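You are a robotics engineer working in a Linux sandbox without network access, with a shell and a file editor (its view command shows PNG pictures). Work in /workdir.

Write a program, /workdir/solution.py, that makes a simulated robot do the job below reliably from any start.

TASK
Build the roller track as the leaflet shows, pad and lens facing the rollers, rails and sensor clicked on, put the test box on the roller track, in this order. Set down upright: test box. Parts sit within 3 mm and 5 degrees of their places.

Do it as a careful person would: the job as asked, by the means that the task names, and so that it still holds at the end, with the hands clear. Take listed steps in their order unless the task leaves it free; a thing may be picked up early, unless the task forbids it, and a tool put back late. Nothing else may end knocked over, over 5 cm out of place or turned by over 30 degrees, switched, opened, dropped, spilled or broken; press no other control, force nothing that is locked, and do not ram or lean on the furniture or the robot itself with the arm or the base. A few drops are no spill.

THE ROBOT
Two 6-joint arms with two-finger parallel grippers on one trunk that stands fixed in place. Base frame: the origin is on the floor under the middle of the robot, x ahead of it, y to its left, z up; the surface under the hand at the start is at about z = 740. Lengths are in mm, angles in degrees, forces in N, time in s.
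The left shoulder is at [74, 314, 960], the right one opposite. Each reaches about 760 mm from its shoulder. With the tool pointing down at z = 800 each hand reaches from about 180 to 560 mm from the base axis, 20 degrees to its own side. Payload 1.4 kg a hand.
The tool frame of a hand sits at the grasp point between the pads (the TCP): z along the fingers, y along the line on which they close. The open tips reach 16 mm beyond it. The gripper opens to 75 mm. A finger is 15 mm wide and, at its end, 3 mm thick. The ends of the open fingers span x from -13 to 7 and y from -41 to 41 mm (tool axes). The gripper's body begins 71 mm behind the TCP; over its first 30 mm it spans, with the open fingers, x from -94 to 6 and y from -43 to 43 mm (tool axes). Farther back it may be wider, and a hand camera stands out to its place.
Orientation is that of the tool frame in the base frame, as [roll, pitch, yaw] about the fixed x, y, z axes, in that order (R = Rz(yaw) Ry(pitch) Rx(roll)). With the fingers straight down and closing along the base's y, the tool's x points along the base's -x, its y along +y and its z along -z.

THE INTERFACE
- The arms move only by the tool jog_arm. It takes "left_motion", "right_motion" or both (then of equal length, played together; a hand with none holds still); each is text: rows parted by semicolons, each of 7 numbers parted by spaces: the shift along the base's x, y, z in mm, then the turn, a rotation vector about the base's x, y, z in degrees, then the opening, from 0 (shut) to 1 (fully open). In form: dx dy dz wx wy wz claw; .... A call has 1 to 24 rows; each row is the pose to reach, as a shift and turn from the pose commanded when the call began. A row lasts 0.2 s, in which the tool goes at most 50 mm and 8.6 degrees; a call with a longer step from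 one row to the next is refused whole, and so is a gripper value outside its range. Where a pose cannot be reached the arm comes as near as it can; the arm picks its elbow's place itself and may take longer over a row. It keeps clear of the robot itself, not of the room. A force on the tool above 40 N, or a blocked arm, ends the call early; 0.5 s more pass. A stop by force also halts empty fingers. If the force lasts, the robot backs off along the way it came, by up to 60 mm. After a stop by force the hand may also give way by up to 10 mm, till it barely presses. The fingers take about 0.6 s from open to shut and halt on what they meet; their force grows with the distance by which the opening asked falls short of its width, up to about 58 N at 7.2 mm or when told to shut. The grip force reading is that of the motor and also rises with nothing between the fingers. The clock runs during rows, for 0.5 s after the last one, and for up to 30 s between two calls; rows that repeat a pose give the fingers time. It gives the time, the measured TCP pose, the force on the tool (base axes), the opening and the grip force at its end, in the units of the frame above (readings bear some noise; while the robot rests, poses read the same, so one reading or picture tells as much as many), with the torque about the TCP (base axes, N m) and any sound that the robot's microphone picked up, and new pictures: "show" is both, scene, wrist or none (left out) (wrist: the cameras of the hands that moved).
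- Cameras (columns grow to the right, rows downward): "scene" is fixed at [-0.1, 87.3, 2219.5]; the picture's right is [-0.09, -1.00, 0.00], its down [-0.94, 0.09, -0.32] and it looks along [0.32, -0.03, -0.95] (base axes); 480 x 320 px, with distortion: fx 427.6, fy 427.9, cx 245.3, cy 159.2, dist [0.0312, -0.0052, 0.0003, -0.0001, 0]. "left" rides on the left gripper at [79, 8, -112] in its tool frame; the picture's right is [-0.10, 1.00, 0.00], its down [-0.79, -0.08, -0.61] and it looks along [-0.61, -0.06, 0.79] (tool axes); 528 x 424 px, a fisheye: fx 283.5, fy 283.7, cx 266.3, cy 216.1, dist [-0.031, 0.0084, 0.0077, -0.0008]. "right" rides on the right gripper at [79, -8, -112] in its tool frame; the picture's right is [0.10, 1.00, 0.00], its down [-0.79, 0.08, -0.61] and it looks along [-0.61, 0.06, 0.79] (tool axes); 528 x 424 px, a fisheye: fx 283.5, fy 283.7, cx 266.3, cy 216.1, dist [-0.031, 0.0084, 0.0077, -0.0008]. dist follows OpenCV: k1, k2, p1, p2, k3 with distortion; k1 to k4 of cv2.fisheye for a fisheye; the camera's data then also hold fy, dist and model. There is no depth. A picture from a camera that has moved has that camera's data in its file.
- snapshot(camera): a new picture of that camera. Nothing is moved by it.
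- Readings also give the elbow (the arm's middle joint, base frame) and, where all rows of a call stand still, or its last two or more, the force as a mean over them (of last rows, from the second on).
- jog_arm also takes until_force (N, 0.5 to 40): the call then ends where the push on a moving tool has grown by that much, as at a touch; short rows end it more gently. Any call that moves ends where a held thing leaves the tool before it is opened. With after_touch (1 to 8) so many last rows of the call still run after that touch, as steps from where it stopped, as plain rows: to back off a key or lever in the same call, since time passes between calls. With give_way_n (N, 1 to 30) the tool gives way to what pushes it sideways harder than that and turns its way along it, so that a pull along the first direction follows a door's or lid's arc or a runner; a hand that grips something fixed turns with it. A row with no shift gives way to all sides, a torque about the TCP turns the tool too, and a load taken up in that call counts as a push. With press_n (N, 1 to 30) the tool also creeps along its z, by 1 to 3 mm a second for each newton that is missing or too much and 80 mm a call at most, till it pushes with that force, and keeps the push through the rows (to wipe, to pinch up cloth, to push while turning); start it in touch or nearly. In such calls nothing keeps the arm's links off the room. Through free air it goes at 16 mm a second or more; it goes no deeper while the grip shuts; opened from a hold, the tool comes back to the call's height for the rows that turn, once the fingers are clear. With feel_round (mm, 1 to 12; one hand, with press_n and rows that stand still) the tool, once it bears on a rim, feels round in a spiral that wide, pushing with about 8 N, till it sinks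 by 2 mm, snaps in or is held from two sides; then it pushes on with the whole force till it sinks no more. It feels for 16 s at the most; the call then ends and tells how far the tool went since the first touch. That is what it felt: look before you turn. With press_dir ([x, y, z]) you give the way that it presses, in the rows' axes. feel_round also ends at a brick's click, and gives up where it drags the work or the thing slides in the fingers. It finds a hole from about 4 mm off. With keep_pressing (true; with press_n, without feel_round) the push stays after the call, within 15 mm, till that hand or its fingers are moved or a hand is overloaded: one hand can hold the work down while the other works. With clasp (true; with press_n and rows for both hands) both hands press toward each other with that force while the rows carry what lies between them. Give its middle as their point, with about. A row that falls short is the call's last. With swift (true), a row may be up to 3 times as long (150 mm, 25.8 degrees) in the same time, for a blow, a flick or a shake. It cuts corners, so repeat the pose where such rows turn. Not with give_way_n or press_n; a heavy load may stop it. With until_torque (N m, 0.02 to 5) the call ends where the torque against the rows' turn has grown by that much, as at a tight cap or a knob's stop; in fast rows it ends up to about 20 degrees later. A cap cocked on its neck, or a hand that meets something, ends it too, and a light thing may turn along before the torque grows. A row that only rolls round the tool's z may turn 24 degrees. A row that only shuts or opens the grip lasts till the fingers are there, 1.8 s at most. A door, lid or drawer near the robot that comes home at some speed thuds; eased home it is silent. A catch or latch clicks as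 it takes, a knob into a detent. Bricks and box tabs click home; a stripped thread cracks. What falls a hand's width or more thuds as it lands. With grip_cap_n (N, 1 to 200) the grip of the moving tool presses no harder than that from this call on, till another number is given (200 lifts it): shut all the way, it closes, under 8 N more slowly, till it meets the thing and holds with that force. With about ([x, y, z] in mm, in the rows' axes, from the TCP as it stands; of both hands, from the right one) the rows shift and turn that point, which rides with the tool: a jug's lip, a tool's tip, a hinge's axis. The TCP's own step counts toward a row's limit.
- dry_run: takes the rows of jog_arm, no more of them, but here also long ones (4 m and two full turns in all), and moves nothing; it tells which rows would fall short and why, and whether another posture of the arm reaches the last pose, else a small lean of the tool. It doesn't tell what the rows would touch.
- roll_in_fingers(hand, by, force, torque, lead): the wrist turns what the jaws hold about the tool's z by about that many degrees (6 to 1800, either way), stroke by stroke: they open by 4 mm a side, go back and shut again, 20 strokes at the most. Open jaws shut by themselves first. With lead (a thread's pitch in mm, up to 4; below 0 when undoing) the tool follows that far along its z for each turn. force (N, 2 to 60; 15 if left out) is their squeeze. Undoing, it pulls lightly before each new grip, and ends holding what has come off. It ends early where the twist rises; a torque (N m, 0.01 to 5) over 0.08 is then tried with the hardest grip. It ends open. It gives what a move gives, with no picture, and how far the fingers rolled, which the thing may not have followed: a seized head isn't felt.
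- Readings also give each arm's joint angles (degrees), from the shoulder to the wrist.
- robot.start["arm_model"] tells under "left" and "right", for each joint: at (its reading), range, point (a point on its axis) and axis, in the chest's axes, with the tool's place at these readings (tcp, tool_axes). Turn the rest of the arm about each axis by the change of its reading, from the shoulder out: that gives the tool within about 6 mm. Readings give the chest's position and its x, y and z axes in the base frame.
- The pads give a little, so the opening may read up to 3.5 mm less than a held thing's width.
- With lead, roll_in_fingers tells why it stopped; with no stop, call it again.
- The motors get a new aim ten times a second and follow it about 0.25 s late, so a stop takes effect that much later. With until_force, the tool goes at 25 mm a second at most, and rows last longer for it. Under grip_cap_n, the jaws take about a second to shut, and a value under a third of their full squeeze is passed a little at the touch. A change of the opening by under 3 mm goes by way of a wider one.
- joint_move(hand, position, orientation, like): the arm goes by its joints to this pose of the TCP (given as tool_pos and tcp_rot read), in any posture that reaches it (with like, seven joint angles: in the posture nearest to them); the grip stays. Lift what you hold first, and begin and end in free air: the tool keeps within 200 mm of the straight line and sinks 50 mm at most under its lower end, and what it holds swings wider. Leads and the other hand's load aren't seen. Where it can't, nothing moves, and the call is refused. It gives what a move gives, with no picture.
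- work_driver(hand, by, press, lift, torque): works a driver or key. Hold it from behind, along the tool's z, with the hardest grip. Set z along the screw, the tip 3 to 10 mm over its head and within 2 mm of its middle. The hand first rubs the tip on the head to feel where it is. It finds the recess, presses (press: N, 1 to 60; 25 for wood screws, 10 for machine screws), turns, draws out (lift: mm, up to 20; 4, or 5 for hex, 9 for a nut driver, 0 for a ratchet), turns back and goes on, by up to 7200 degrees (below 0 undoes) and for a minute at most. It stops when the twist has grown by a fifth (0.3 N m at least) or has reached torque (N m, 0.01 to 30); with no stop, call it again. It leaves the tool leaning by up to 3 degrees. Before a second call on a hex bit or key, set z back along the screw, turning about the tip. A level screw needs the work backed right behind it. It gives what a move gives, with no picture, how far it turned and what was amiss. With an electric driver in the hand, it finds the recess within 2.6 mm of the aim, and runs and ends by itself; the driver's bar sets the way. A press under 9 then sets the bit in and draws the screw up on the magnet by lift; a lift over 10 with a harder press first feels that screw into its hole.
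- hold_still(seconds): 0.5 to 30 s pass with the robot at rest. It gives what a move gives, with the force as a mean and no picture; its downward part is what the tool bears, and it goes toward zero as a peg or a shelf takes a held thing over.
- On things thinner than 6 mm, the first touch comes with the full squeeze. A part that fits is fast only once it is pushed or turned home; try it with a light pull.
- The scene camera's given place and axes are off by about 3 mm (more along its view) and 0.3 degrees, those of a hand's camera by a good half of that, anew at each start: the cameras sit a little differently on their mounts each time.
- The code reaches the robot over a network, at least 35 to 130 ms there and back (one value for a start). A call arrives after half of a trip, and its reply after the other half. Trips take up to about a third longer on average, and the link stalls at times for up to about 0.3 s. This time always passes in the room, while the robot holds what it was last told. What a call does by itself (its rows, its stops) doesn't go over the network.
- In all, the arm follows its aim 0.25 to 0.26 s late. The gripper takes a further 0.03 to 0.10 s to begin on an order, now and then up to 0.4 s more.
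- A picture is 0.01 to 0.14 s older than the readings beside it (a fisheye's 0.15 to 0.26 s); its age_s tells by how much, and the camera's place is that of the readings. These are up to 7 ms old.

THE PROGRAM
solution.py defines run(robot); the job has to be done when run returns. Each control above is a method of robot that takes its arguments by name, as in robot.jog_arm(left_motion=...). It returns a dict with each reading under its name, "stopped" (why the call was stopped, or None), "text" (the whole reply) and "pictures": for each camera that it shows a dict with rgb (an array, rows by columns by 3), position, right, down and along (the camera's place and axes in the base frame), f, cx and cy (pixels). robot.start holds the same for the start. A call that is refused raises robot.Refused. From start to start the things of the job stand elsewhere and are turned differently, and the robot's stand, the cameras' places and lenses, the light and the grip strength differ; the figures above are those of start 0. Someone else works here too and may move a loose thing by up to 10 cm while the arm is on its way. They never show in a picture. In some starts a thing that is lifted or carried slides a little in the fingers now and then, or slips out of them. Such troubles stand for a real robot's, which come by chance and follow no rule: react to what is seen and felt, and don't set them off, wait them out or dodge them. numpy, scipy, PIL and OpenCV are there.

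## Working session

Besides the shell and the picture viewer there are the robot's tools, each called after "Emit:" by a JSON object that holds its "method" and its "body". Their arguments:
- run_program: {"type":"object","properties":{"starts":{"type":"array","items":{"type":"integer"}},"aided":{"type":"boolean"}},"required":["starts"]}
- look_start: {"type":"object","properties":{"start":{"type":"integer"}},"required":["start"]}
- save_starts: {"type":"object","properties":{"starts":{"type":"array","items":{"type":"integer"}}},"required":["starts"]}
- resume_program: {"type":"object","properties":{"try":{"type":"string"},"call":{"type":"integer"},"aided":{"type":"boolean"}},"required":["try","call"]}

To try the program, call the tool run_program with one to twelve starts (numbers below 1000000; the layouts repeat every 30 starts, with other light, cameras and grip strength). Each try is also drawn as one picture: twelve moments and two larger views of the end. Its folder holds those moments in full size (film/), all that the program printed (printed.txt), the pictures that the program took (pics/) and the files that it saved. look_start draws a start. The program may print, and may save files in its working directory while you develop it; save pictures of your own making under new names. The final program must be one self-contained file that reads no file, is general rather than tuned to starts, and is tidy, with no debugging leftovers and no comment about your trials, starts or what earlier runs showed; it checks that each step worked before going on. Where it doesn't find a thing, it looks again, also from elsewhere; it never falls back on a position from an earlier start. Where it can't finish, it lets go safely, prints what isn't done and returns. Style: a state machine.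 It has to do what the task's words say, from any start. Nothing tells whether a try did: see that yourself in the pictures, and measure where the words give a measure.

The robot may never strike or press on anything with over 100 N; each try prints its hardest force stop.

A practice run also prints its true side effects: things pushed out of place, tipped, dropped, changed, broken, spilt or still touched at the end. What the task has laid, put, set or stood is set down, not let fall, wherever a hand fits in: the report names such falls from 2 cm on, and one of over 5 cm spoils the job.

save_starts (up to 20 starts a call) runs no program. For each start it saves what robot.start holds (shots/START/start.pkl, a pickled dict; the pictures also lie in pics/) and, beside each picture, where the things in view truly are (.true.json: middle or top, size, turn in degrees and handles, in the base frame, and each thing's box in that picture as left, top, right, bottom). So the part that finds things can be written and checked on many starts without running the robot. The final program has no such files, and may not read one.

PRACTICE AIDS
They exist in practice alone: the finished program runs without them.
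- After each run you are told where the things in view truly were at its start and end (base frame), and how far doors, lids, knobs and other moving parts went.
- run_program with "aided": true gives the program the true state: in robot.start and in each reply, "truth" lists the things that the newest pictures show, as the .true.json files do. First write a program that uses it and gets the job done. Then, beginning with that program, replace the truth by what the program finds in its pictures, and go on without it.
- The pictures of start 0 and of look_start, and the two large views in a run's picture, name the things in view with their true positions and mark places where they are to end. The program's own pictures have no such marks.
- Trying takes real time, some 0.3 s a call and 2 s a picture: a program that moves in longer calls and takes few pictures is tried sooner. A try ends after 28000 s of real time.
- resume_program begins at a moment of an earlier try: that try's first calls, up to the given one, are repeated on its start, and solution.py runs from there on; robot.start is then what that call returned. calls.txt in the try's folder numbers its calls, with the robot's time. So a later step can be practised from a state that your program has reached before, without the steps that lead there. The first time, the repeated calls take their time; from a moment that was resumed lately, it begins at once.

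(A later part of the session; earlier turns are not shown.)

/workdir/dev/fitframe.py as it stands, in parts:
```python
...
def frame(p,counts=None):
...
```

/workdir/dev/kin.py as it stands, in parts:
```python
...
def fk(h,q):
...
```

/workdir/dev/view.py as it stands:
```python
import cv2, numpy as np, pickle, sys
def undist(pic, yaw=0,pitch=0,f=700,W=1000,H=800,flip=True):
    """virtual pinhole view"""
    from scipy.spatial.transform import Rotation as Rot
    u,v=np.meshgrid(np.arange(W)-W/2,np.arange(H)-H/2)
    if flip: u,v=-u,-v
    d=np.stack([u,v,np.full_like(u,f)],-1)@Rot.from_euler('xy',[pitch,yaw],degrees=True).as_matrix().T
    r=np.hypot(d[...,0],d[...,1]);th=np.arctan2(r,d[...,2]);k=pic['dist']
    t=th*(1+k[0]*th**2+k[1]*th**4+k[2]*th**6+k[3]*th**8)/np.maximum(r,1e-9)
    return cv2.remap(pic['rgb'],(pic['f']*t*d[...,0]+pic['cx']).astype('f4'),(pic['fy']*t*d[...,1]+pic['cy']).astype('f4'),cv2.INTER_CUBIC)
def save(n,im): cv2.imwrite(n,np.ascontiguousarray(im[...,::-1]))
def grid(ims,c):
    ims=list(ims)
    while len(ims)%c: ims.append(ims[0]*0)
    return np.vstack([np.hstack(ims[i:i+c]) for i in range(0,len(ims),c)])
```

View /tmp/a.png

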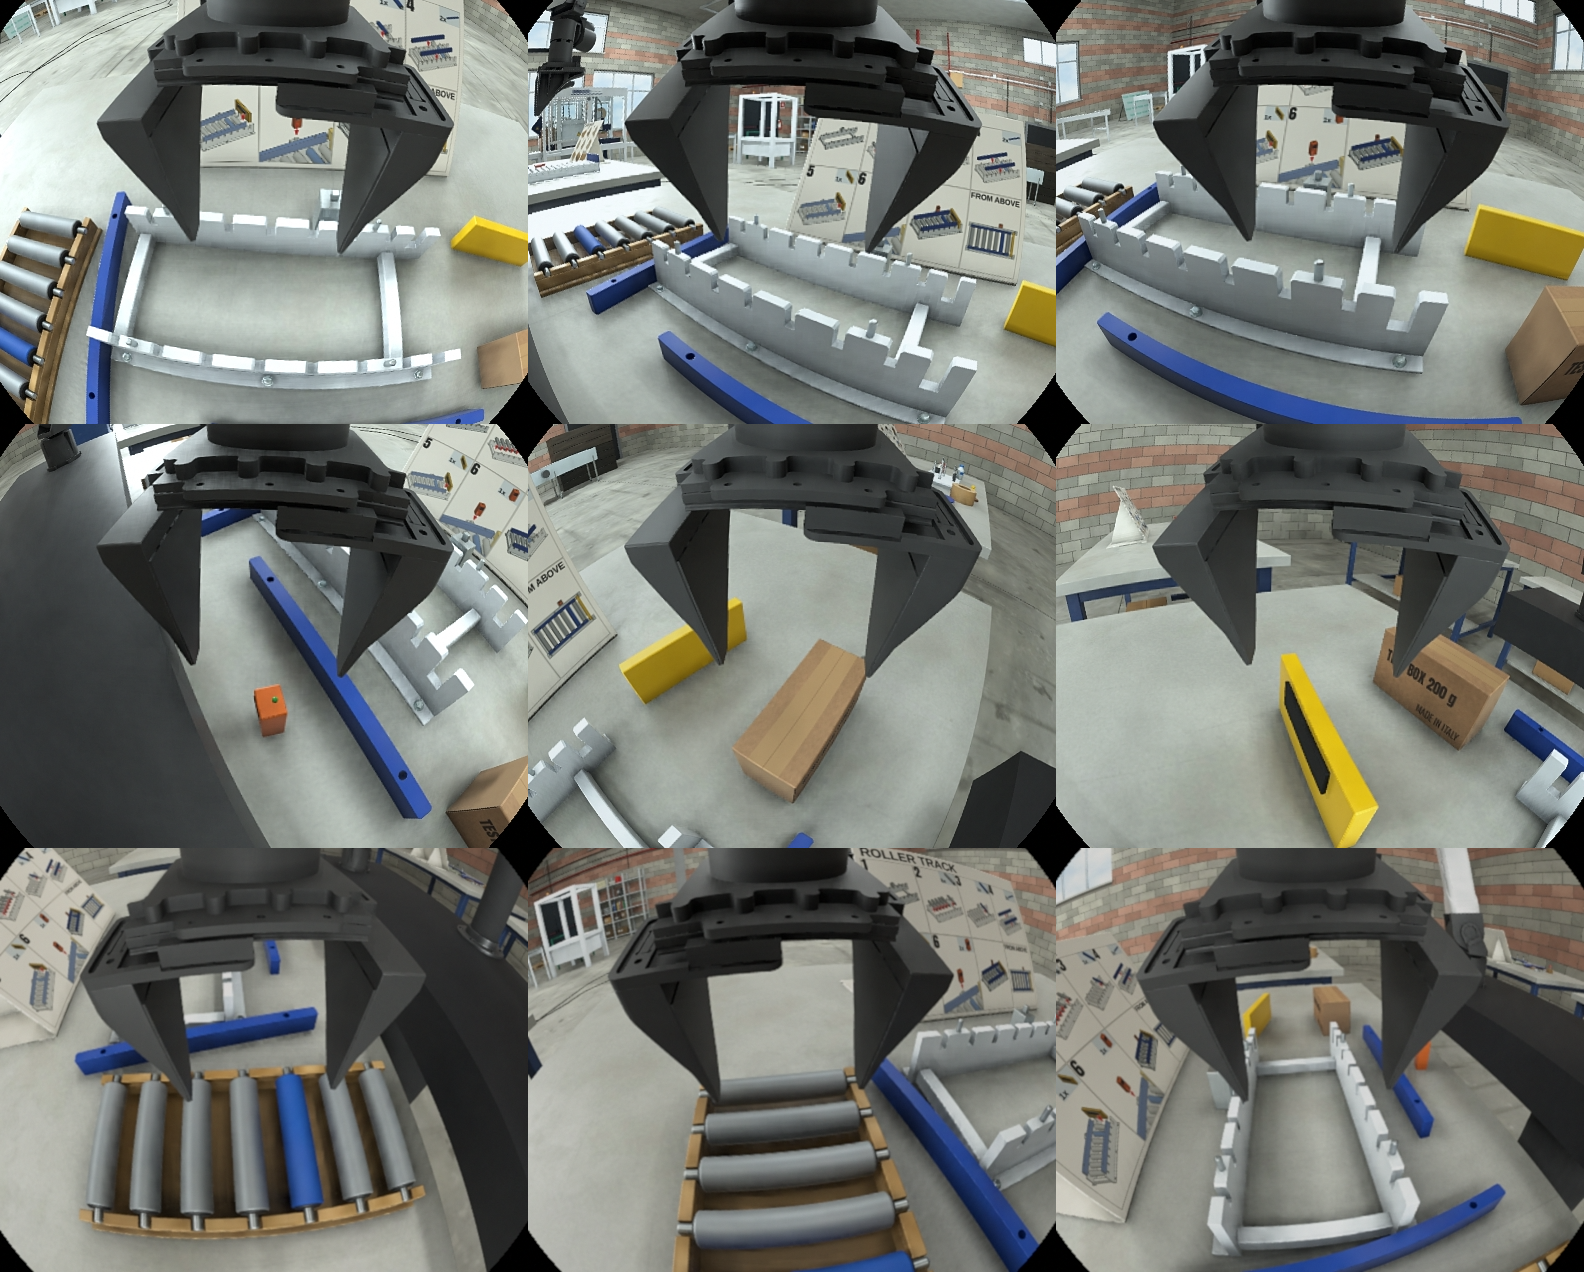

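```bash
mkdir -p /workdir/dev/src; cd /workdir/dev; cat > src/p1_geometry.py <<'E'
"""Builds the roller track of the leaflet and sets the test box on it.

The scene camera maps the table. Each part is then carried by a planned grasp; the hand camera fits
edge models of the part and of the frame, and the arm is steered by their difference.
Lengths are in mm, angles in degrees; poses are 4 x 4 matrices in the base frame.
"""
import cv2
import numpy as np
from scipy.spatial.transform import Rotation

TABLE = 740.0


class Trouble(Exception):
    """A step did not have the effect that it should have."""


# ---------------------------------------------------------------------------------------------
# Poses
# ---------------------------------------------------------------------------------------------

def rot(vector):
    return Rotation.from_rotvec(np.asarray(vector, float), degrees=True).as_matrix()


def rvec(R):
    return Rotation.from_matrix(R).as_rotvec(degrees=True)


def pose(p=(0, 0, 0), R=np.eye(3)):
    p, R = np.asarray(p, float), np.asarray(R, float)
    T = np.zeros(np.broadcast_shapes(p.shape[:-1], R.shape[:-2]) + (4, 4))
    T[..., :3, :3], T[..., :3, 3], T[..., 3, 3] = R, p, 1
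    return T


def turn(x=0, y=0, z=0):
    return pose(R=rot((x, y, z)))


def flat(x, y, yaw, z=TABLE):
    return pose((x, y, z), rot((0, 0, yaw)))


def raised(T, height):
    return pose((0, 0, height)) @ T


def inv(T):
    R = np.swapaxes(T[..., :3, :3], -1, -2)
    return pose(-(R @ T[..., :3, 3:])[..., 0], R)


def carry(T, points):
    """The points (n x 3) as moved by a pose, or by each of a stack of poses."""
    moved = np.asarray(points, float) @ np.swapaxes(T[..., :3, :3], -1, -2)
    return moved + (T[..., None, :3, 3] if T.ndim > 2 else T[:3, 3])


def twist(d):
    d = np.asarray(d, float)
    return pose(d[..., :3], rot(d[..., 3:]))


def untwist(T):
    return np.concatenate([T[..., :3, 3], rvec(T[..., :3, :3])], -1)


def difference(A, B):
    """The shift and the rotation vector, in base axes, that lead from pose A to pose B."""
    return np.concatenate([B[..., :3, 3] - A[..., :3, 3],
                           rvec(B[..., :3, :3] @ np.swapaxes(A[..., :3, :3], -1, -2))], -1)


def displaced(T, d):
    """The inverse of difference: T shifted and turned about its own origin."""
    d = np.asarray(d, float)
    return pose(T[..., :3, 3] + d[..., :3], rot(d[..., 3:]) @ T[..., :3, :3])


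def norm(v):
    return np.linalg.norm(v, axis=-1)


def grid(*axes):
    return np.stack(np.meshgrid(*axes, indexing='ij'), -1).reshape(-1, len(axes)).astype(float)


def span(reach, step):
    count = int(reach / step)
    return np.arange(-count, count + 1) * step


# ---------------------------------------------------------------------------------------------
# Kinematics. A posture is (azimuth, wrist radius, wrist height, pitch, roll, spin).
# ---------------------------------------------------------------------------------------------

SIDE = {'left': 1, 'right': -1}
DOWN = np.diag([-1.0, 1.0, -1.0])
WRIST = np.array([44.0, 0.0, 166.3])
UPPER_ARM, FOREARM, FOREARM_BEND, WRIST_LINK = 264.0, 252.24, 13.76, 74.0
JOINT_LOW = np.array([-148, -88, FOREARM_BEND, -88, 2, -118])
JOINT_HIGH = np.array([173, 118, 175, 88, 178, 118])


def shoulder(hand):
    return np.array([60.0, 300.0 * SIDE[hand], 960.0])


def posture_of(hand, T):
    M = T[..., :3, :3] @ DOWN
    w = T[..., :3, 3] - T[..., :3, :3] @ WRIST - shoulder(hand)
    az = np.arctan2(w[..., 1], w[..., 0])
    c, s = np.cos(az)[..., None], np.sin(az)[..., None]
    ahead, across = c * M[..., 0, :] + s * M[..., 1, :], c * M[..., 1, :] - s * M[..., 0, :]
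    return np.stack([np.degrees(az), np.hypot(w[..., 0], w[..., 1]), w[..., 2],
                     np.degrees(np.arctan2(ahead[..., 2], M[..., 2, 2])),
                     -np.degrees(np.arcsin(np.clip(across[..., 2], -1, 1))),
                     np.degrees(np.arctan2(across[..., 0], across[..., 1]))], -1)


def in_arm_plane(hand, u, radius, height):
    az = np.radians(u[..., 0])
    return shoulder(hand) + np.stack([radius * np.cos(az), radius * np.sin(az), height], -1)


def tool_of(hand, u):
    R = (rot(u[..., :1] * [0, 0, 1]) @ Rotation.from_euler('YXZ', u[..., 3:], degrees=True).as_matrix() @ DOWN)
    return pose(in_arm_plane(hand, u, u[..., 1], u[..., 2]) + R @ WRIST, R)


def forearm_end(u):
    pitch = np.radians(u[..., 3])
    return u[..., 1] + WRIST_LINK * np.sin(pitch), u[..., 2] + WRIST_LINK * np.cos(pitch)


def joints_of(hand, u):
    """Joint angles of a posture; one that is out of reach gets a straight elbow."""
    radius, height = forearm_end(u)
    d = np.clip(np.hypot(radius - 20, height), 30, UPPER_ARM + FOREARM - 1e-6)
    bend = np.degrees(np.arccos((d * d - UPPER_ARM ** 2 - FOREARM ** 2) / (2 * UPPER_ARM * FOREARM)))
    lean = np.degrees(np.arctan2(radius - 20, height)
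                      - np.arccos((d * d + UPPER_ARM ** 2 - FOREARM ** 2) / (2 * d * UPPER_ARM)))
    elbow, s = bend + FOREARM_BEND, SIDE[hand]
    return np.stack([-s * u[..., 0], lean, elbow, u[..., 3] - lean - elbow + 180,
                     90 + s * u[..., 4], s * u[..., 5]], -1)


def joint_room(hand, u):
    """How far the joint that is nearest to its end is from it."""
    q = joints_of(hand, u)
    room = np.minimum(q - JOINT_LOW, JOINT_HIGH - q)
    room[..., 2] -= 12
    return room.min(-1)


def tool_at(hand, q):
    s, lean, fore = SIDE[hand], np.radians(q[..., 1]), np.radians(q[..., 1] + q[..., 2] - FOREARM_BEND)
    pitch = q[..., 1] + q[..., 2] + q[..., 3] - 180
    radius = 20 + UPPER_ARM * np.sin(lean) + FOREARM * np.sin(fore) - WRIST_LINK * np.sin(np.radians(pitch))
    height = UPPER_ARM * np.cos(lean) + FOREARM * np.cos(fore) - WRIST_LINK * np.cos(np.radians(pitch))
    return tool_of(hand, np.stack([-s * q[..., 0], radius, height, pitch, s * (q[..., 4] - 90), s * q[..., 5]], -1))


def joint_jacobian(hand, q):
    """Shift and turn of the tool for one degree of each joint."""
    return difference(tool_at(hand, q), tool_at(hand, q + 0.01 * np.eye(6))).T / 0.01
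E
cat > /tmp/t.py <<'E'
import sys; sys.path[:0]=['/workdir/dev','/workdir/dev/src']
from p1_geometry import *
import kin
rs=np.random.RandomState(0)
for h in SIDE:
  for i in range(3):
    q=np.array([0,20,90,40,90,0])+rs.randn(6)*20
    p,R=kin.fk(h,q);T=tool_at(h,q)
    print(abs(T-pose(p,R)).max(),abs(joints_of(h,posture_of(h,T))-q).max())
print(joint_jacobian(h,q).round(2))
E
python3 /tmp/t.py
cat > e5.py <<'E'
import pickle
def run(robot):
    rs=np.random.RandomState(1); log=[]; last=robot.start
    def rd(h): return pose(last[h+'_tool_pos'],Rotation.from_euler('xyz',last[h+'_tcp_rot'],degrees=True).as_matrix())
    def jm(h,T):
        return robot.joint_move(hand=h,position=list(T[:3,3]),orientation=list(Rotation.from_matrix(T[:3,:3]).as_euler('xyz',degrees=True)))
    def rows(D): return ';'.join(' '.join('%.3f'%v for v in [*d,1]) for d in D)
    for h in SIDE:
        s=SIDE[h]; last=jm(h,pose((130,530*s,1000),rot((0,0,60*s))@DOWN))
    sc=robot.snapshot(camera='scene')
    for h in SIDE:
        s=SIDE[h]
        T=pose((420,120*s,900),rot((0,0,20*s))@DOWN); last=jm(h,T); q=joints_of(h,posture_of(h,T))
        log.append((h,q.copy(),joints_of(h,posture_of(h,rd(h))),last[h+'_wrist_force']))
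        q0=q.copy()
        for i in range(45):
            qn=q+rs.randn(6)*np.array([.3,.4,.4,1,1,1])-.2*(q-q0)
            last=robot.jog_arm(**{h+'_motion':rows([difference(tool_at(h,q),tool_at(h,qn))])}); q=qn
            log.append((h,q.copy(),joints_of(h,posture_of(h,rd(h))),last[h+'_wrist_force']))
        last=robot.hold_still(seconds=2)
        log.append((h,q.copy(),joints_of(h,posture_of(h,rd(h))),last[h+'_wrist_force']))
        if h=='left': last=jm(h,pose((130,530*s,1000),rot((0,0,60*s))@DOWN))
    dr=[]
    if robot.start['left_tool_pos'] and N_DRY:
      h='right'; T0=tool_at(h,q)
      for i in range(N_DRY):
        T=pose((rs.uniform(150,270),rs.uniform(-520,60),rs.uniform(760,920)),rot((0,0,rs.uniform(-130,130)))@rot((0,-rs.uniform(-30,30),0))@DOWN)
        u=posture_of(h,T)
        if joint_room(h,u)<3: continue
        u0=posture_of(h,T0); u1=u.copy(); u1[1]=max(u[1],330); u1[2]+=40
        P=tool_of(h,np.array([u0+(u1-u0)*k/4 for k in range(1,5)]+[u]))
        try: r=robot.dry_run(right_motion=rows(difference(T0,P)))
        except robot.Refused as e: print(e); continue
        dr.append((T,r['text']))
    pickle.dump((log,sc,dr),open('log.pkl','wb'))
    print('\n'*3000)
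N_DRY=400
E
cat src/p1_geometry.py e5.py > ../solution.py; cat t6.py | head -50
```

```text
0.0028910355568996238 2.842170943040401e-14
0.0034563955862267903 1.4210854715202004e-14
0.003306023205823294 2.842170943040401e-14
0.0030471796070514756 2.842170943040401e-14
0.0031932008091644093 2.842170943040401e-14
0.0034457630733868427 7.105427357601002e-15
[[-9.800e-01  2.890e+00 -1.190e+00 -1.490e+00  5.400e-01 -1.300e-01]
 [ 1.080e+01  1.600e-01 -6.000e-02 -8.000e-02 -2.850e+00  7.600e-01]
 [ 0.000e+00 -1.049e+01 -8.360e+00 -3.970e+00 -7.000e-02  6.000e-02]
 [ 0.000e+00 -5.000e-02 -5.000e-02 -5.000e-02 -1.800e-01  9.700e-01]
 [-0.000e+00  1.000e+00  1.000e+00  1.000e+00 -1.000e-02  1.700e-01]
 [ 1.000e+00  0.000e+00  0.000e+00  0.000e+00 -9.800e-01 -1.800e-01]]
from t5 import *
np.set_printoptions(precision=2,suppress=True,linewidth=200)
Z=np.array([14,8,0,-10,-22,-34,-46.]); par=np.array([3,4.5,6,7.5,12.3,18,23, -7,-12,-18,-25,-33,-41,-48, 16, 6,0.03])
def fing(p,w,counts=None):
    Ls=[]
    for s in (1,-1):
        o=[(p[15],s*(w/2+t),z) for t,z in zip(p[:7],Z)];b=[(x,s*(w/2+p[16]*(16-z)),z) for x,z in zip(p[7:14],Z)]
        Ls+=list(zip(o,o[1:]))+list(zip(b[:-1],b[1:-1]))+[[(3,s*(w/2+.5),p[14]),(3,s*(w/2+2),p[14])]]*4
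    return Shape(lines=Ls,step=1.5,counts=counts)
V=[]
for s in range(30):
    r=pickle.load(open(f'../shots/{s}/start.pkl','rb'))
    for h in MOUNT: V.append([(s,h),View(r['pictures'][h]),r[h+'_grip_width']])
for l in pickle.load(open('../runs/005_start24/log.pkl','rb'))[6:12]: V.append([(24,l[1]),View(l[2]['pictures'][l[1]]),l[3][l[1]+'_grip_width']]);print(V[-1][2],end=' ')
keys=sorted({v[0] for v in V}); E=np.zeros((len(keys),6)); n=len(par)
pri=np.array([1/1.7**2]*3+[1/.17**2]*3)*10
for sigma in [4,4,3,3,2,2,1.5,1.5,1,1,.7,.7,.7]:
    H=np.eye(n+6*len(keys))*1e-2;g=np.zeros(len(H));ws=[]
    for k,v,w in V:
        j=keys.index(k);S=fing(par,w);M=twist(E[j])@inv(MOUNT[k[1]])
        idx,P,uv,nn=visible(v,S,M);off,st=edges_near(v,uv,nn,int(2.5*sigma+1.5));r,ww=soft_match(off,st-3,sigma)
        J=jacobian(v,M,P,nn)
        Jp=np.stack([(((fing(par+.01*np.eye(n)[a],w,S.counts).P[idx]-P)/.01)*J[:,:3]).sum(1) for a in range(n)],1)
        A=np.hstack([Jp,jacobian(v,np.eye(4),carry(M,P),nn)]);ii=np.r_[np.arange(n),n+6*j+np.arange(6)]
        H[np.ix_(ii,ii)]+=(A.T*ww)@A;g[ii]+=A.T@(ww*r);ws.append(ww.mean())
    H[n:,n:]+=np.diag(np.tile(pri,len(keys)));g[n:]-=(E*pri).ravel();H[15,15]+=100
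    d=np.linalg.solve(H,g);par=par+d[:n];E+=d[n:].reshape(-1,6)
print(par);print(np.array(ws));print(E.mean(0),E.std(0),np.abs(E).max(0))
save('/tmp/a.png',grid([draw(v,[(fing(par,w),twist(E[keys.index(k)])@inv(MOUNT[k[1]]))],2)[::-1,::-1][200:540,180:900] for k,v,w in (V[0],V[9],V[-1],V[-2])],2))
```

Emit:
{"method": "run_program", "body": {"starts": [4,23]}}

```text
start 4: the program ran to its end; ended at 98 s after 398 calls; force stops 0; side effects: none; picture: runs/007_start4/film.png
truly, at the start (base frame, mm): track roller middle [247.0, 192.0, 766.0], turned -174.0 degrees; track roller middle [288.0, 197.0, 766.0], turned -174.0 degrees; track roller middle [372.0, 206.0, 766.0], turned -174.0 degrees; track roller middle [413.0, 211.0, 766.0], turned -174.0 degrees; track roller middle [455.0, 215.0, 766.0], turned -174.0 degrees; brake roller middle [330.0, 201.0, 766.0], turned -174.0 degrees; track roller middle [497.0, 220.0, 766.0], turned -174.0 degrees; end stop middle [531.0, -401.0, 771.0], turned 28.0 degrees; guide rail middle [210.0, -167.0, 753.0], turned -92.0 degrees; guide rail middle [255.0, -74.0, 753.0], turned 92.0 degrees; photo sensor middle [401.0, -129.0, 765.0], turned 174.0 degrees; test box middle [381.0, -446.0, 775.0], turned 14.0 degrees; roller track top [405.0, -91.0, 796.0], turned -90.0 degrees; roller cradle middle [371.0, 206.0, 754.0], turned -84.0 degrees; leaflet middle [727.0, -184.0, 873.0], turned -94.0 degrees
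truly, at the end (base frame, mm): track roller middle [247.0, 192.0, 766.0], turned -174.0 degrees; track roller middle [288.0, 197.0, 766.0], turned -174.0 degrees; track roller middle [372.0, 206.0, 766.0], turned -174.0 degrees; track roller middle [413.0, 211.0, 766.0], turned -174.0 degrees; track roller middle [455.0, 215.0, 766.0], turned -174.0 degrees; brake roller middle [330.0, 201.0, 766.0], turned -174.0 degrees; track roller middle [497.0, 220.0, 766.0], turned -174.0 degrees; end stop middle [531.0, -401.0, 771.0], turned 28.0 degrees; guide rail middle [210.0, -167.0, 753.0], turned -92.0 degrees; guide rail middle [255.0, -74.0, 753.0], turned 92.0 degrees; photo sensor middle [401.0, -129.0, 765.0], turned 174.0 degrees; test box middle [381.0, -446.0, 775.0], turned 14.0 degrees; roller track top [405.0, -91.0, 796.0], turned -90.0 degrees; leaflet middle [727.0, -184.0, 873.0], turned -94.0 degrees; roller cradle middle [371.0, 206.0, 754.0], turned -84.0 degrees

start 23: the program ran to its end; ended at 114 s after 398 calls; force stops 0; side effects: none; picture: runs/007_start23/film.png
truly, at the start (base frame, mm): track roller middle [280.0, 279.0, 766.0], turned -175.0 degrees; track roller middle [322.0, 283.0, 766.0], turned -175.0 degrees; track roller middle [406.0, 291.0, 766.0], turned -175.0 degrees; track roller middle [447.0, 295.0, 766.0], turned -175.0 degrees; track roller middle [489.0, 298.0, 766.0], turned -175.0 degrees; brake roller middle [364.0, 287.0, 766.0], turned -175.0 degrees; track roller middle [531.0, 302.0, 766.0], turned -175.0 degrees; end stop middle [538.0, -367.0, 771.0], turned 26.0 degrees; guide rail middle [322.0, -147.0, 753.0], turned -71.0 degrees; guide rail middle [622.0, 62.0, 753.0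], turned -87.0 degrees; photo sensor middle [253.0, -336.0, 765.0], turned -66.0 degrees; test box middle [374.0, -398.0, 775.0], turned 56.0 degrees; roller track top [455.0, -41.0, 796.0], turned -90.0 degrees; roller cradle middle [405.0, 291.0, 754.0], turned -85.0 degrees
truly, at the end (base frame, mm): track roller middle [280.0, 279.0, 766.0], turned -175.0 degrees; track roller middle [322.0, 283.0, 766.0], turned -175.0 degrees; track roller middle [406.0, 291.0, 766.0], turned -175.0 degrees; track roller middle [447.0, 295.0, 766.0], turned -175.0 degrees; track roller middle [489.0, 298.0, 766.0], turned -175.0 degrees; brake roller middle [364.0, 287.0, 766.0], turned -175.0 degrees; track roller middle [531.0, 302.0, 766.0], turned -175.0 degrees; end stop middle [538.0, -367.0, 771.0], turned 26.0 degrees; guide rail middle [322.0, -147.0, 753.0], turned -71.0 degrees; guide rail middle [622.0, 62.0, 753.0], turned -87.0 degrees; photo sensor middle [253.0, -336.0, 765.0], turned -66.0 degrees; test box middle [374.0, -398.0, 775.0], turned 56.0 degrees; roller track top [455.0, -41.0, 796.0], turned -90.0 degrees; leaflet middle [786.0, -121.0, 873.0], turned -83.0 degrees; roller cradle middle [405.0, 291.0, 754.0], turned -85.0 degrees
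```

```bash
cd /workdir/dev; cat > /tmp/t.py <<'E'
import sys,pickle; sys.path[:0]=['/workdir/dev','/workdir/dev/src']
from p1_geometry import *
np.set_printoptions(precision=2,suppress=True,linewidth=200)
import matplotlib; matplotlib.use('Agg'); import matplotlib.pyplot as plt
fig,ax=plt.subplots(4,6,figsize=(16,9))
for i,s in enumerate((4,23)):
    log,sc,dr=pickle.load(open(f'../runs/007_start{s}/log.pkl','rb'))
    for k,h in enumerate(SIDE):
        c=np.array([l[1] for l in log if l[0]==h]);r=np.array([l[2] for l in log if l[0]==h])
        print('first',(c-r)[0],'last',r[-1]-r[-2])
        for j in range(6):
            ax[2*i+k,j].plot(np.diff(r[:,j]),(c-r)[1:,j],'.')
plt.tight_layout();plt.savefig('/tmp/a.png',dpi=75)
import collections
print(collections.Counter(''.join(ch for ch in t if not ch.isdigit())[:260] for T,t in dr).most_common(5))
E
python3 /tmp/t.py 2>&1 | cut -c1-1800
```

```text
Traceback (most recent call last):
  File "/tmp/t.py", line 4, in <module>
    import matplotlib; matplotlib.use('Agg'); import matplotlib.pyplot as plt
    ^^^^^^^^^^^^^^^^^
ModuleNotFoundError: No module named 'matplotlib'
```

```bash
cd /workdir/dev; cat >> view.py <<'E'
def scatter(x,y,w=240,h=170,c=None,line=False):
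    im=np.full((h,w,3),255,'u1');x=np.asarray(x,float);y=np.asarray(y,float)
    fx=lambda v:int(8+(v-x.min())/(np.ptp(x)+1e-9)*(w-16));fy=lambda v:int(h-14-(v-y.min())/(np.ptp(y)+1e-9)*(h-28))
    cv2.line(im,(fx(0),0),(fx(0),h),(200,200,200));cv2.line(im,(0,fy(0)),(w,fy(0)),(200,200,200))
    for i,(a,b) in enumerate(zip(x,y)): cv2.circle(im,(fx(a),fy(b)),2,(0,0,200) if c is None or not c[i] else (255,0,0),-1)
    if line: cv2.polylines(im,[np.array([(fx(a),fy(b)) for a,b in zip(x,y)])],False,(0,150,0))
    cv2.putText(im,'y %.2f..%.2f'%(y.min(),y.max()),(2,11),0,.4,(0,0,0));cv2.putText(im,'x %.2f..%.2f'%(x.min(),x.max()),(2,h-2),0,.4,(0,0,0))
    cv2.rectangle(im,(0,0),(w-1,h-1),(0,0,0));return im
E
cat > /tmp/t.py <<'E'
import sys,pickle; sys.path[:0]=['/workdir/dev','/workdir/dev/src']
from p1_geometry import *
import view
np.set_printoptions(precision=2,suppress=True,linewidth=200)
ims=[]
for i,s in enumerate((4,23)):
    log,sc,dr=pickle.load(open(f'../runs/007_start{s}/log.pkl','rb'))
    for k,h in enumerate(SIDE):
        c=np.array([l[1] for l in log if l[0]==h]);r=np.array([l[2] for l in log if l[0]==h])
        print('first',(c-r)[0],'last',r[-1]-r[-2])
        for j in range(6):
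            ims.append(view.scatter(np.diff(r[:,j]),(c-r)[1:,j]))
view.save('/tmp/a.png',view.grid(ims,6))
import collections
for a in collections.Counter(''.join(ch for ch in t if not ch.isdigit())[-200:] for T,t in dr).most_common(4): print(a)
E
python3 /tmp/t.py 2>&1 | cut -c1-1800
```

```text
first [ 0.22  0.59 -0.95  0.48  0.57 -0.08] last [ 0.09 -0.03  0.02 -0.06  0.07  0.08]
first [ 0.05  0.71 -0.78  0.48  0.16  0.25] last [-0.02 -0.05  0.02 -0.04  0.07  0.08]
first [-0.03  0.51 -0.32  0.65  0.18  0.18] last [-0.03  0.08 -0.08  0.14  0.   -0.02]
first [ 0.03  0.62 -0.56  0.5   0.17  0.03] last [-0.04  0.08 -0.04  0.1   0.01 -0.04]
('every row is in reach', 204)
("right hand would fall short: row  (row : the arm would meet the robot's body; short by . mm and . degrees; no clear posture reaches the last pose from here)", 36)
("row  (row : the arm would meet the robot's body; short by . mm and . degrees; no clear posture reaches the last pose from here; it does with the tool turned by [-., ., -.] degrees about the base axes)", 16)
(" row  (row : the arm would meet the robot's body; short by . mm and . degrees; no clear posture reaches the last pose from here; it does with the tool turned by [-., ., .] degrees about the base axes)", 15)
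```

View /tmp/a.png

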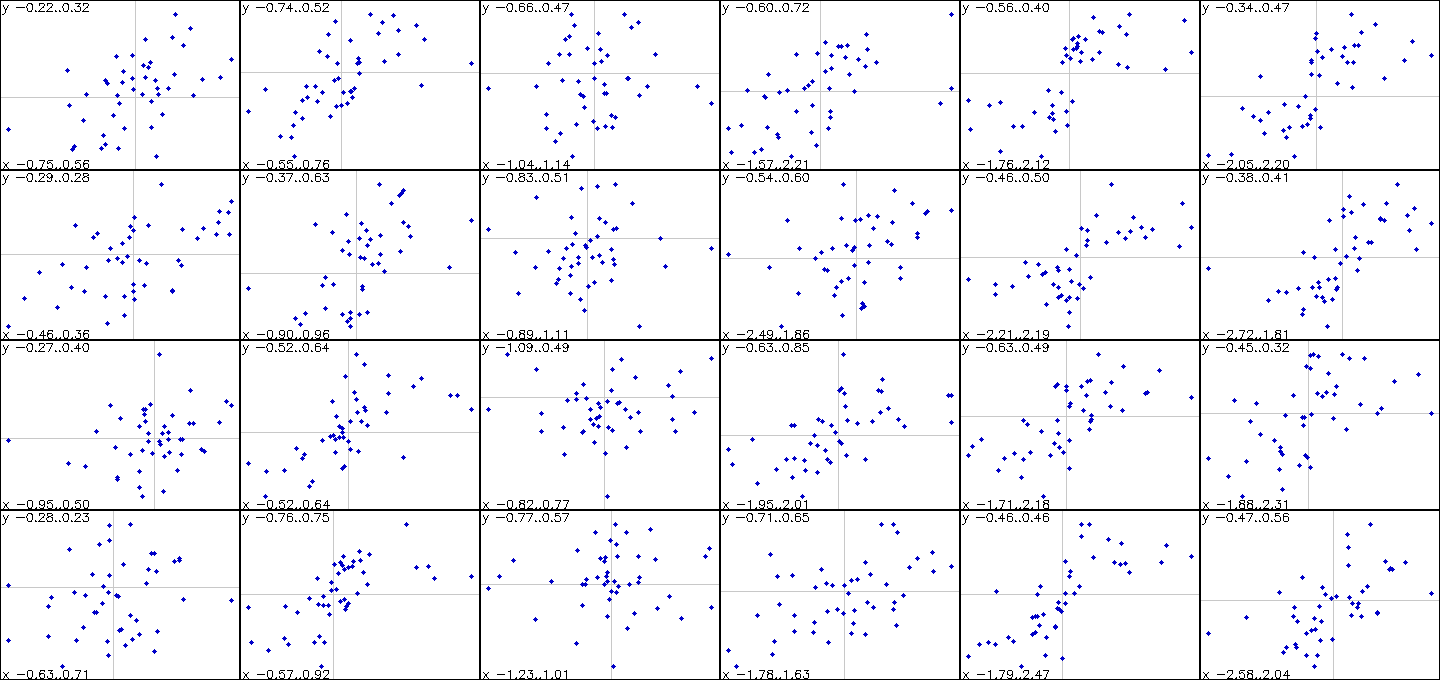

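```bash
cd /workdir/dev
cat > e6.py <<'E'
import pickle
def run(robot):
    rs=np.random.RandomState(1); log=[]; last=robot.start
    def rd(h): return pose(last[h+'_tool_pos'],Rotation.from_euler('xyz',last[h+'_tcp_rot'],degrees=True).as_matrix())
    def jm(h,T):
        return robot.joint_move(hand=h,position=list(T[:3,3]),orientation=list(Rotation.from_matrix(T[:3,:3]).as_euler('xyz',degrees=True)))
    def rows(D,c): return ';'.join(' '.join('%.3f'%v for v in [*d,c]) for d in D)
    h='right'; pics=[]
    for p,yaw,pit in [((255,-280,850),90,0),((255,-290,830),90,25),((290,-336,850),0,-10),((260,-336,860),0,0),((280,-380,850),-60,0)]:
        last=jm(h,pose((330,-300,930),DOWN))
        last=jm(h,pose(p,rot((0,0,yaw))@rot((0,-pit,0))@DOWN)); robot.hold_still(seconds=.5); pics.append(robot.snapshot(camera=h))
    last=jm(h,pose((330,-300,930),DOWN))
    T=pose((440,-230,830),rot((0,0,30))@rot((0,-15,0))@DOWN); last=jm(h,raised(T,80)); last=jm(h,T)
    def go(Tn):
        nonlocal T,last
        last=robot.jog_arm(right_motion=rows([difference(T,Tn)*k/4 for k in (1,2,3,4,4,4)],0)); T=Tn
        log.append((T,{k:v for k,v in last.items() if k!='pictures'}))
    for i in range(8): go(raised(T,-12))
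    T0=T
    for i in range(30):
        go(displaced(T0,rs.randn(6)*[5,5,6,2,2,2]))
    go(raised(T0,70))
    pickle.dump((log,pics),open('log.pkl','wb'))
    print('\n'*3000)
E
cat src/p1_geometry.py e6.py > ../solution.py
```

```text
(no output)
```

Emit:
{"method": "run_program", "body": {"starts": [23]}}

```text
start 23: the program ran to its end; ended at 91 s after 62 calls; force stops 0; side effects: none; picture: runs/008_start23/film.png
truly, at the start (base frame, mm): track roller middle [280.0, 279.0, 766.0], turned -175.0 degrees; track roller middle [322.0, 283.0, 766.0], turned -175.0 degrees; track roller middle [406.0, 291.0, 766.0], turned -175.0 degrees; track roller middle [447.0, 295.0, 766.0], turned -175.0 degrees; track roller middle [489.0, 298.0, 766.0], turned -175.0 degrees; brake roller middle [364.0, 287.0, 766.0], turned -175.0 degrees; track roller middle [531.0, 302.0, 766.0], turned -175.0 degrees; end stop middle [538.0, -367.0, 771.0], turned 26.0 degrees; guide rail middle [322.0, -147.0, 753.0], turned -71.0 degrees; guide rail middle [622.0, 62.0, 753.0], turned -87.0 degrees; photo sensor middle [253.0, -336.0, 765.0], turned -66.0 degrees; test box middle [374.0, -398.0, 775.0], turned 56.0 degrees; roller track top [455.0, -41.0, 796.0], turned -90.0 degrees; roller cradle middle [405.0, 291.0, 754.0], turned -85.0 degrees
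truly, at the end (base frame, mm): track roller middle [280.0, 279.0, 766.0], turned -175.0 degrees; track roller middle [322.0, 283.0, 766.0], turned -175.0 degrees; track roller middle [406.0, 291.0, 766.0], turned -175.0 degrees; track roller middle [447.0, 295.0, 766.0], turned -175.0 degrees; track roller middle [489.0, 298.0, 766.0], turned -175.0 degrees; brake roller middle [364.0, 287.0, 766.0], turned -175.0 degrees; track roller middle [531.0, 302.0, 766.0], turned -175.0 degrees; end stop middle [538.0, -367.0, 771.0], turned 26.0 degrees; guide rail middle [322.0, -147.0, 753.0], turned -71.0 degrees; guide rail middle [622.0, 62.0, 753.0], turned -87.0 degrees; photo sensor middle [253.0, -336.0, 765.0], turned -66.0 degrees; test box middle [374.0, -398.0, 775.0], turned 56.0 degrees; roller track top [455.0, -41.0, 796.0], turned -90.0 degrees; roller cradle middle [405.0, 291.0, 754.0], turned -85.0 degrees; leaflet middle [786.0, -121.0, 873.0], turned -83.0 degrees
```

```bash
cd /workdir/dev; cat > /tmp/t.py <<'E'
import sys,pickle; sys.path[:0]=['/workdir/dev','/workdir/dev/src']
from p1_geometry import *
import view
np.set_printoptions(precision=2,suppress=True,linewidth=200)
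log,pics=pickle.load(open(f'../runs/008_start23/log.pkl','rb'))
h='right';Ld=[];Ta=[];E=[]
for T,l in log:
    R=pose(l[h+'_tool_pos'],Rotation.from_euler('xyz',l[h+'_tcp_rot'],degrees=True).as_matrix())
    q=np.delete(l[h+'_joint angles'],2);J=joint_jacobian(h,q);J[:3]*=180/np.pi/1000
    E.append(joints_of(h,posture_of(h,R))-q)
    Ld.append(joints_of(h,posture_of(h,T))-q);Ta.append(-J.T@np.r_[l[h+'_wrist_force'],l[h+'_wrist_torque']])
Ld=np.array(Ld);Ta=np.array(Ta);print(np.std(E,0),np.mean(E,0))
print([np.polyfit(np.radians(Ld[:,j]),Ta[:,j],1) for j in range(6)])
print(log[12][1]['text'])
im=view.grid([view.scatter(Ld[:,j],Ta[:,j],w=250) for j in range(6)],6)
cr=[]
for p in pics:
    rgb=p['pictures'][h]['rgb'][::-1,::-1].astype(int);m=(rgb[...,0]>1.7*rgb[...,1])&(rgb[...,0]>2.5*rgb[...,2])&(rgb[...,0]>90)
    y,x=[int(np.median(a)) for a in np.nonzero(m)]
    cr.append(cv2.resize(cv2.getRectSubPix(np.ascontiguousarray(rgb.astype('u1')),(100,100),(x,y)),(300,300),interpolation=cv2.INTER_CUBIC))
view.save('/tmp/a.png',np.vstack([im,np.hstack(cr)]))
E
python3 /tmp/t.py 2>&1 | cut -c1-1800
```

```text
[0.04 0.04 0.06 0.06 0.04 0.04] [ 0.    0.01 -0.01  0.01  0.    0.01]
[array([49.74,  0.01]), array([71.05,  0.19]), array([68.49,  0.23]), array([10.97,  0.09]), array([ 4.24, -0.01]), array([ 7.96, -0.01])]
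clock: 43.8
left_tool_pos: [309.1, 124.3, 985.9]
left_tcp_rot: [-179.5, 0.1, 179.8]
left_wrist_force: [0.4, 0.3, -0.7]
left_mean force: [0.18, 0.2, 0.21]
left_wrist_torque: [0.0, 0.02, 0.03]
left_grip_width: 75.1
left_gripper_force: 0.1
left_joint angles: [30.8, 15.1, 0.0, 86.0, 78.6, 89.6, 30.6]
left_elbow: [135.8, 256.7, 1214.4]
right_tool_pos: [442.2, -229.6, 756.3]
right_tcp_rot: [-179.4, 14.0, -149.4]
right_wrist_force: [-1.9, -0.5, 15.8]
right_mean force: [-2.25, 0.07, 14.15]
right_wrist_torque: [0.03, 0.25, -0.04]
right_grip_width: 0.0
right_gripper_force: 43.9
right_joint angles: [10.8, 38.4, 0.0, 106.8, 21.4, 85.8, -19.3]
right_elbow: [241.1, -266.4, 1165.3]
right joints allow a turn about the tool's z of: [140.0, -100.0]
chest position: [-0.3, 0.2, 960.0]
chest axes: [[1.0, 0.0, 0.0003], [0.0, 1.0, -0.0001], [-0.0003, 0.0001, 1.0]]
```

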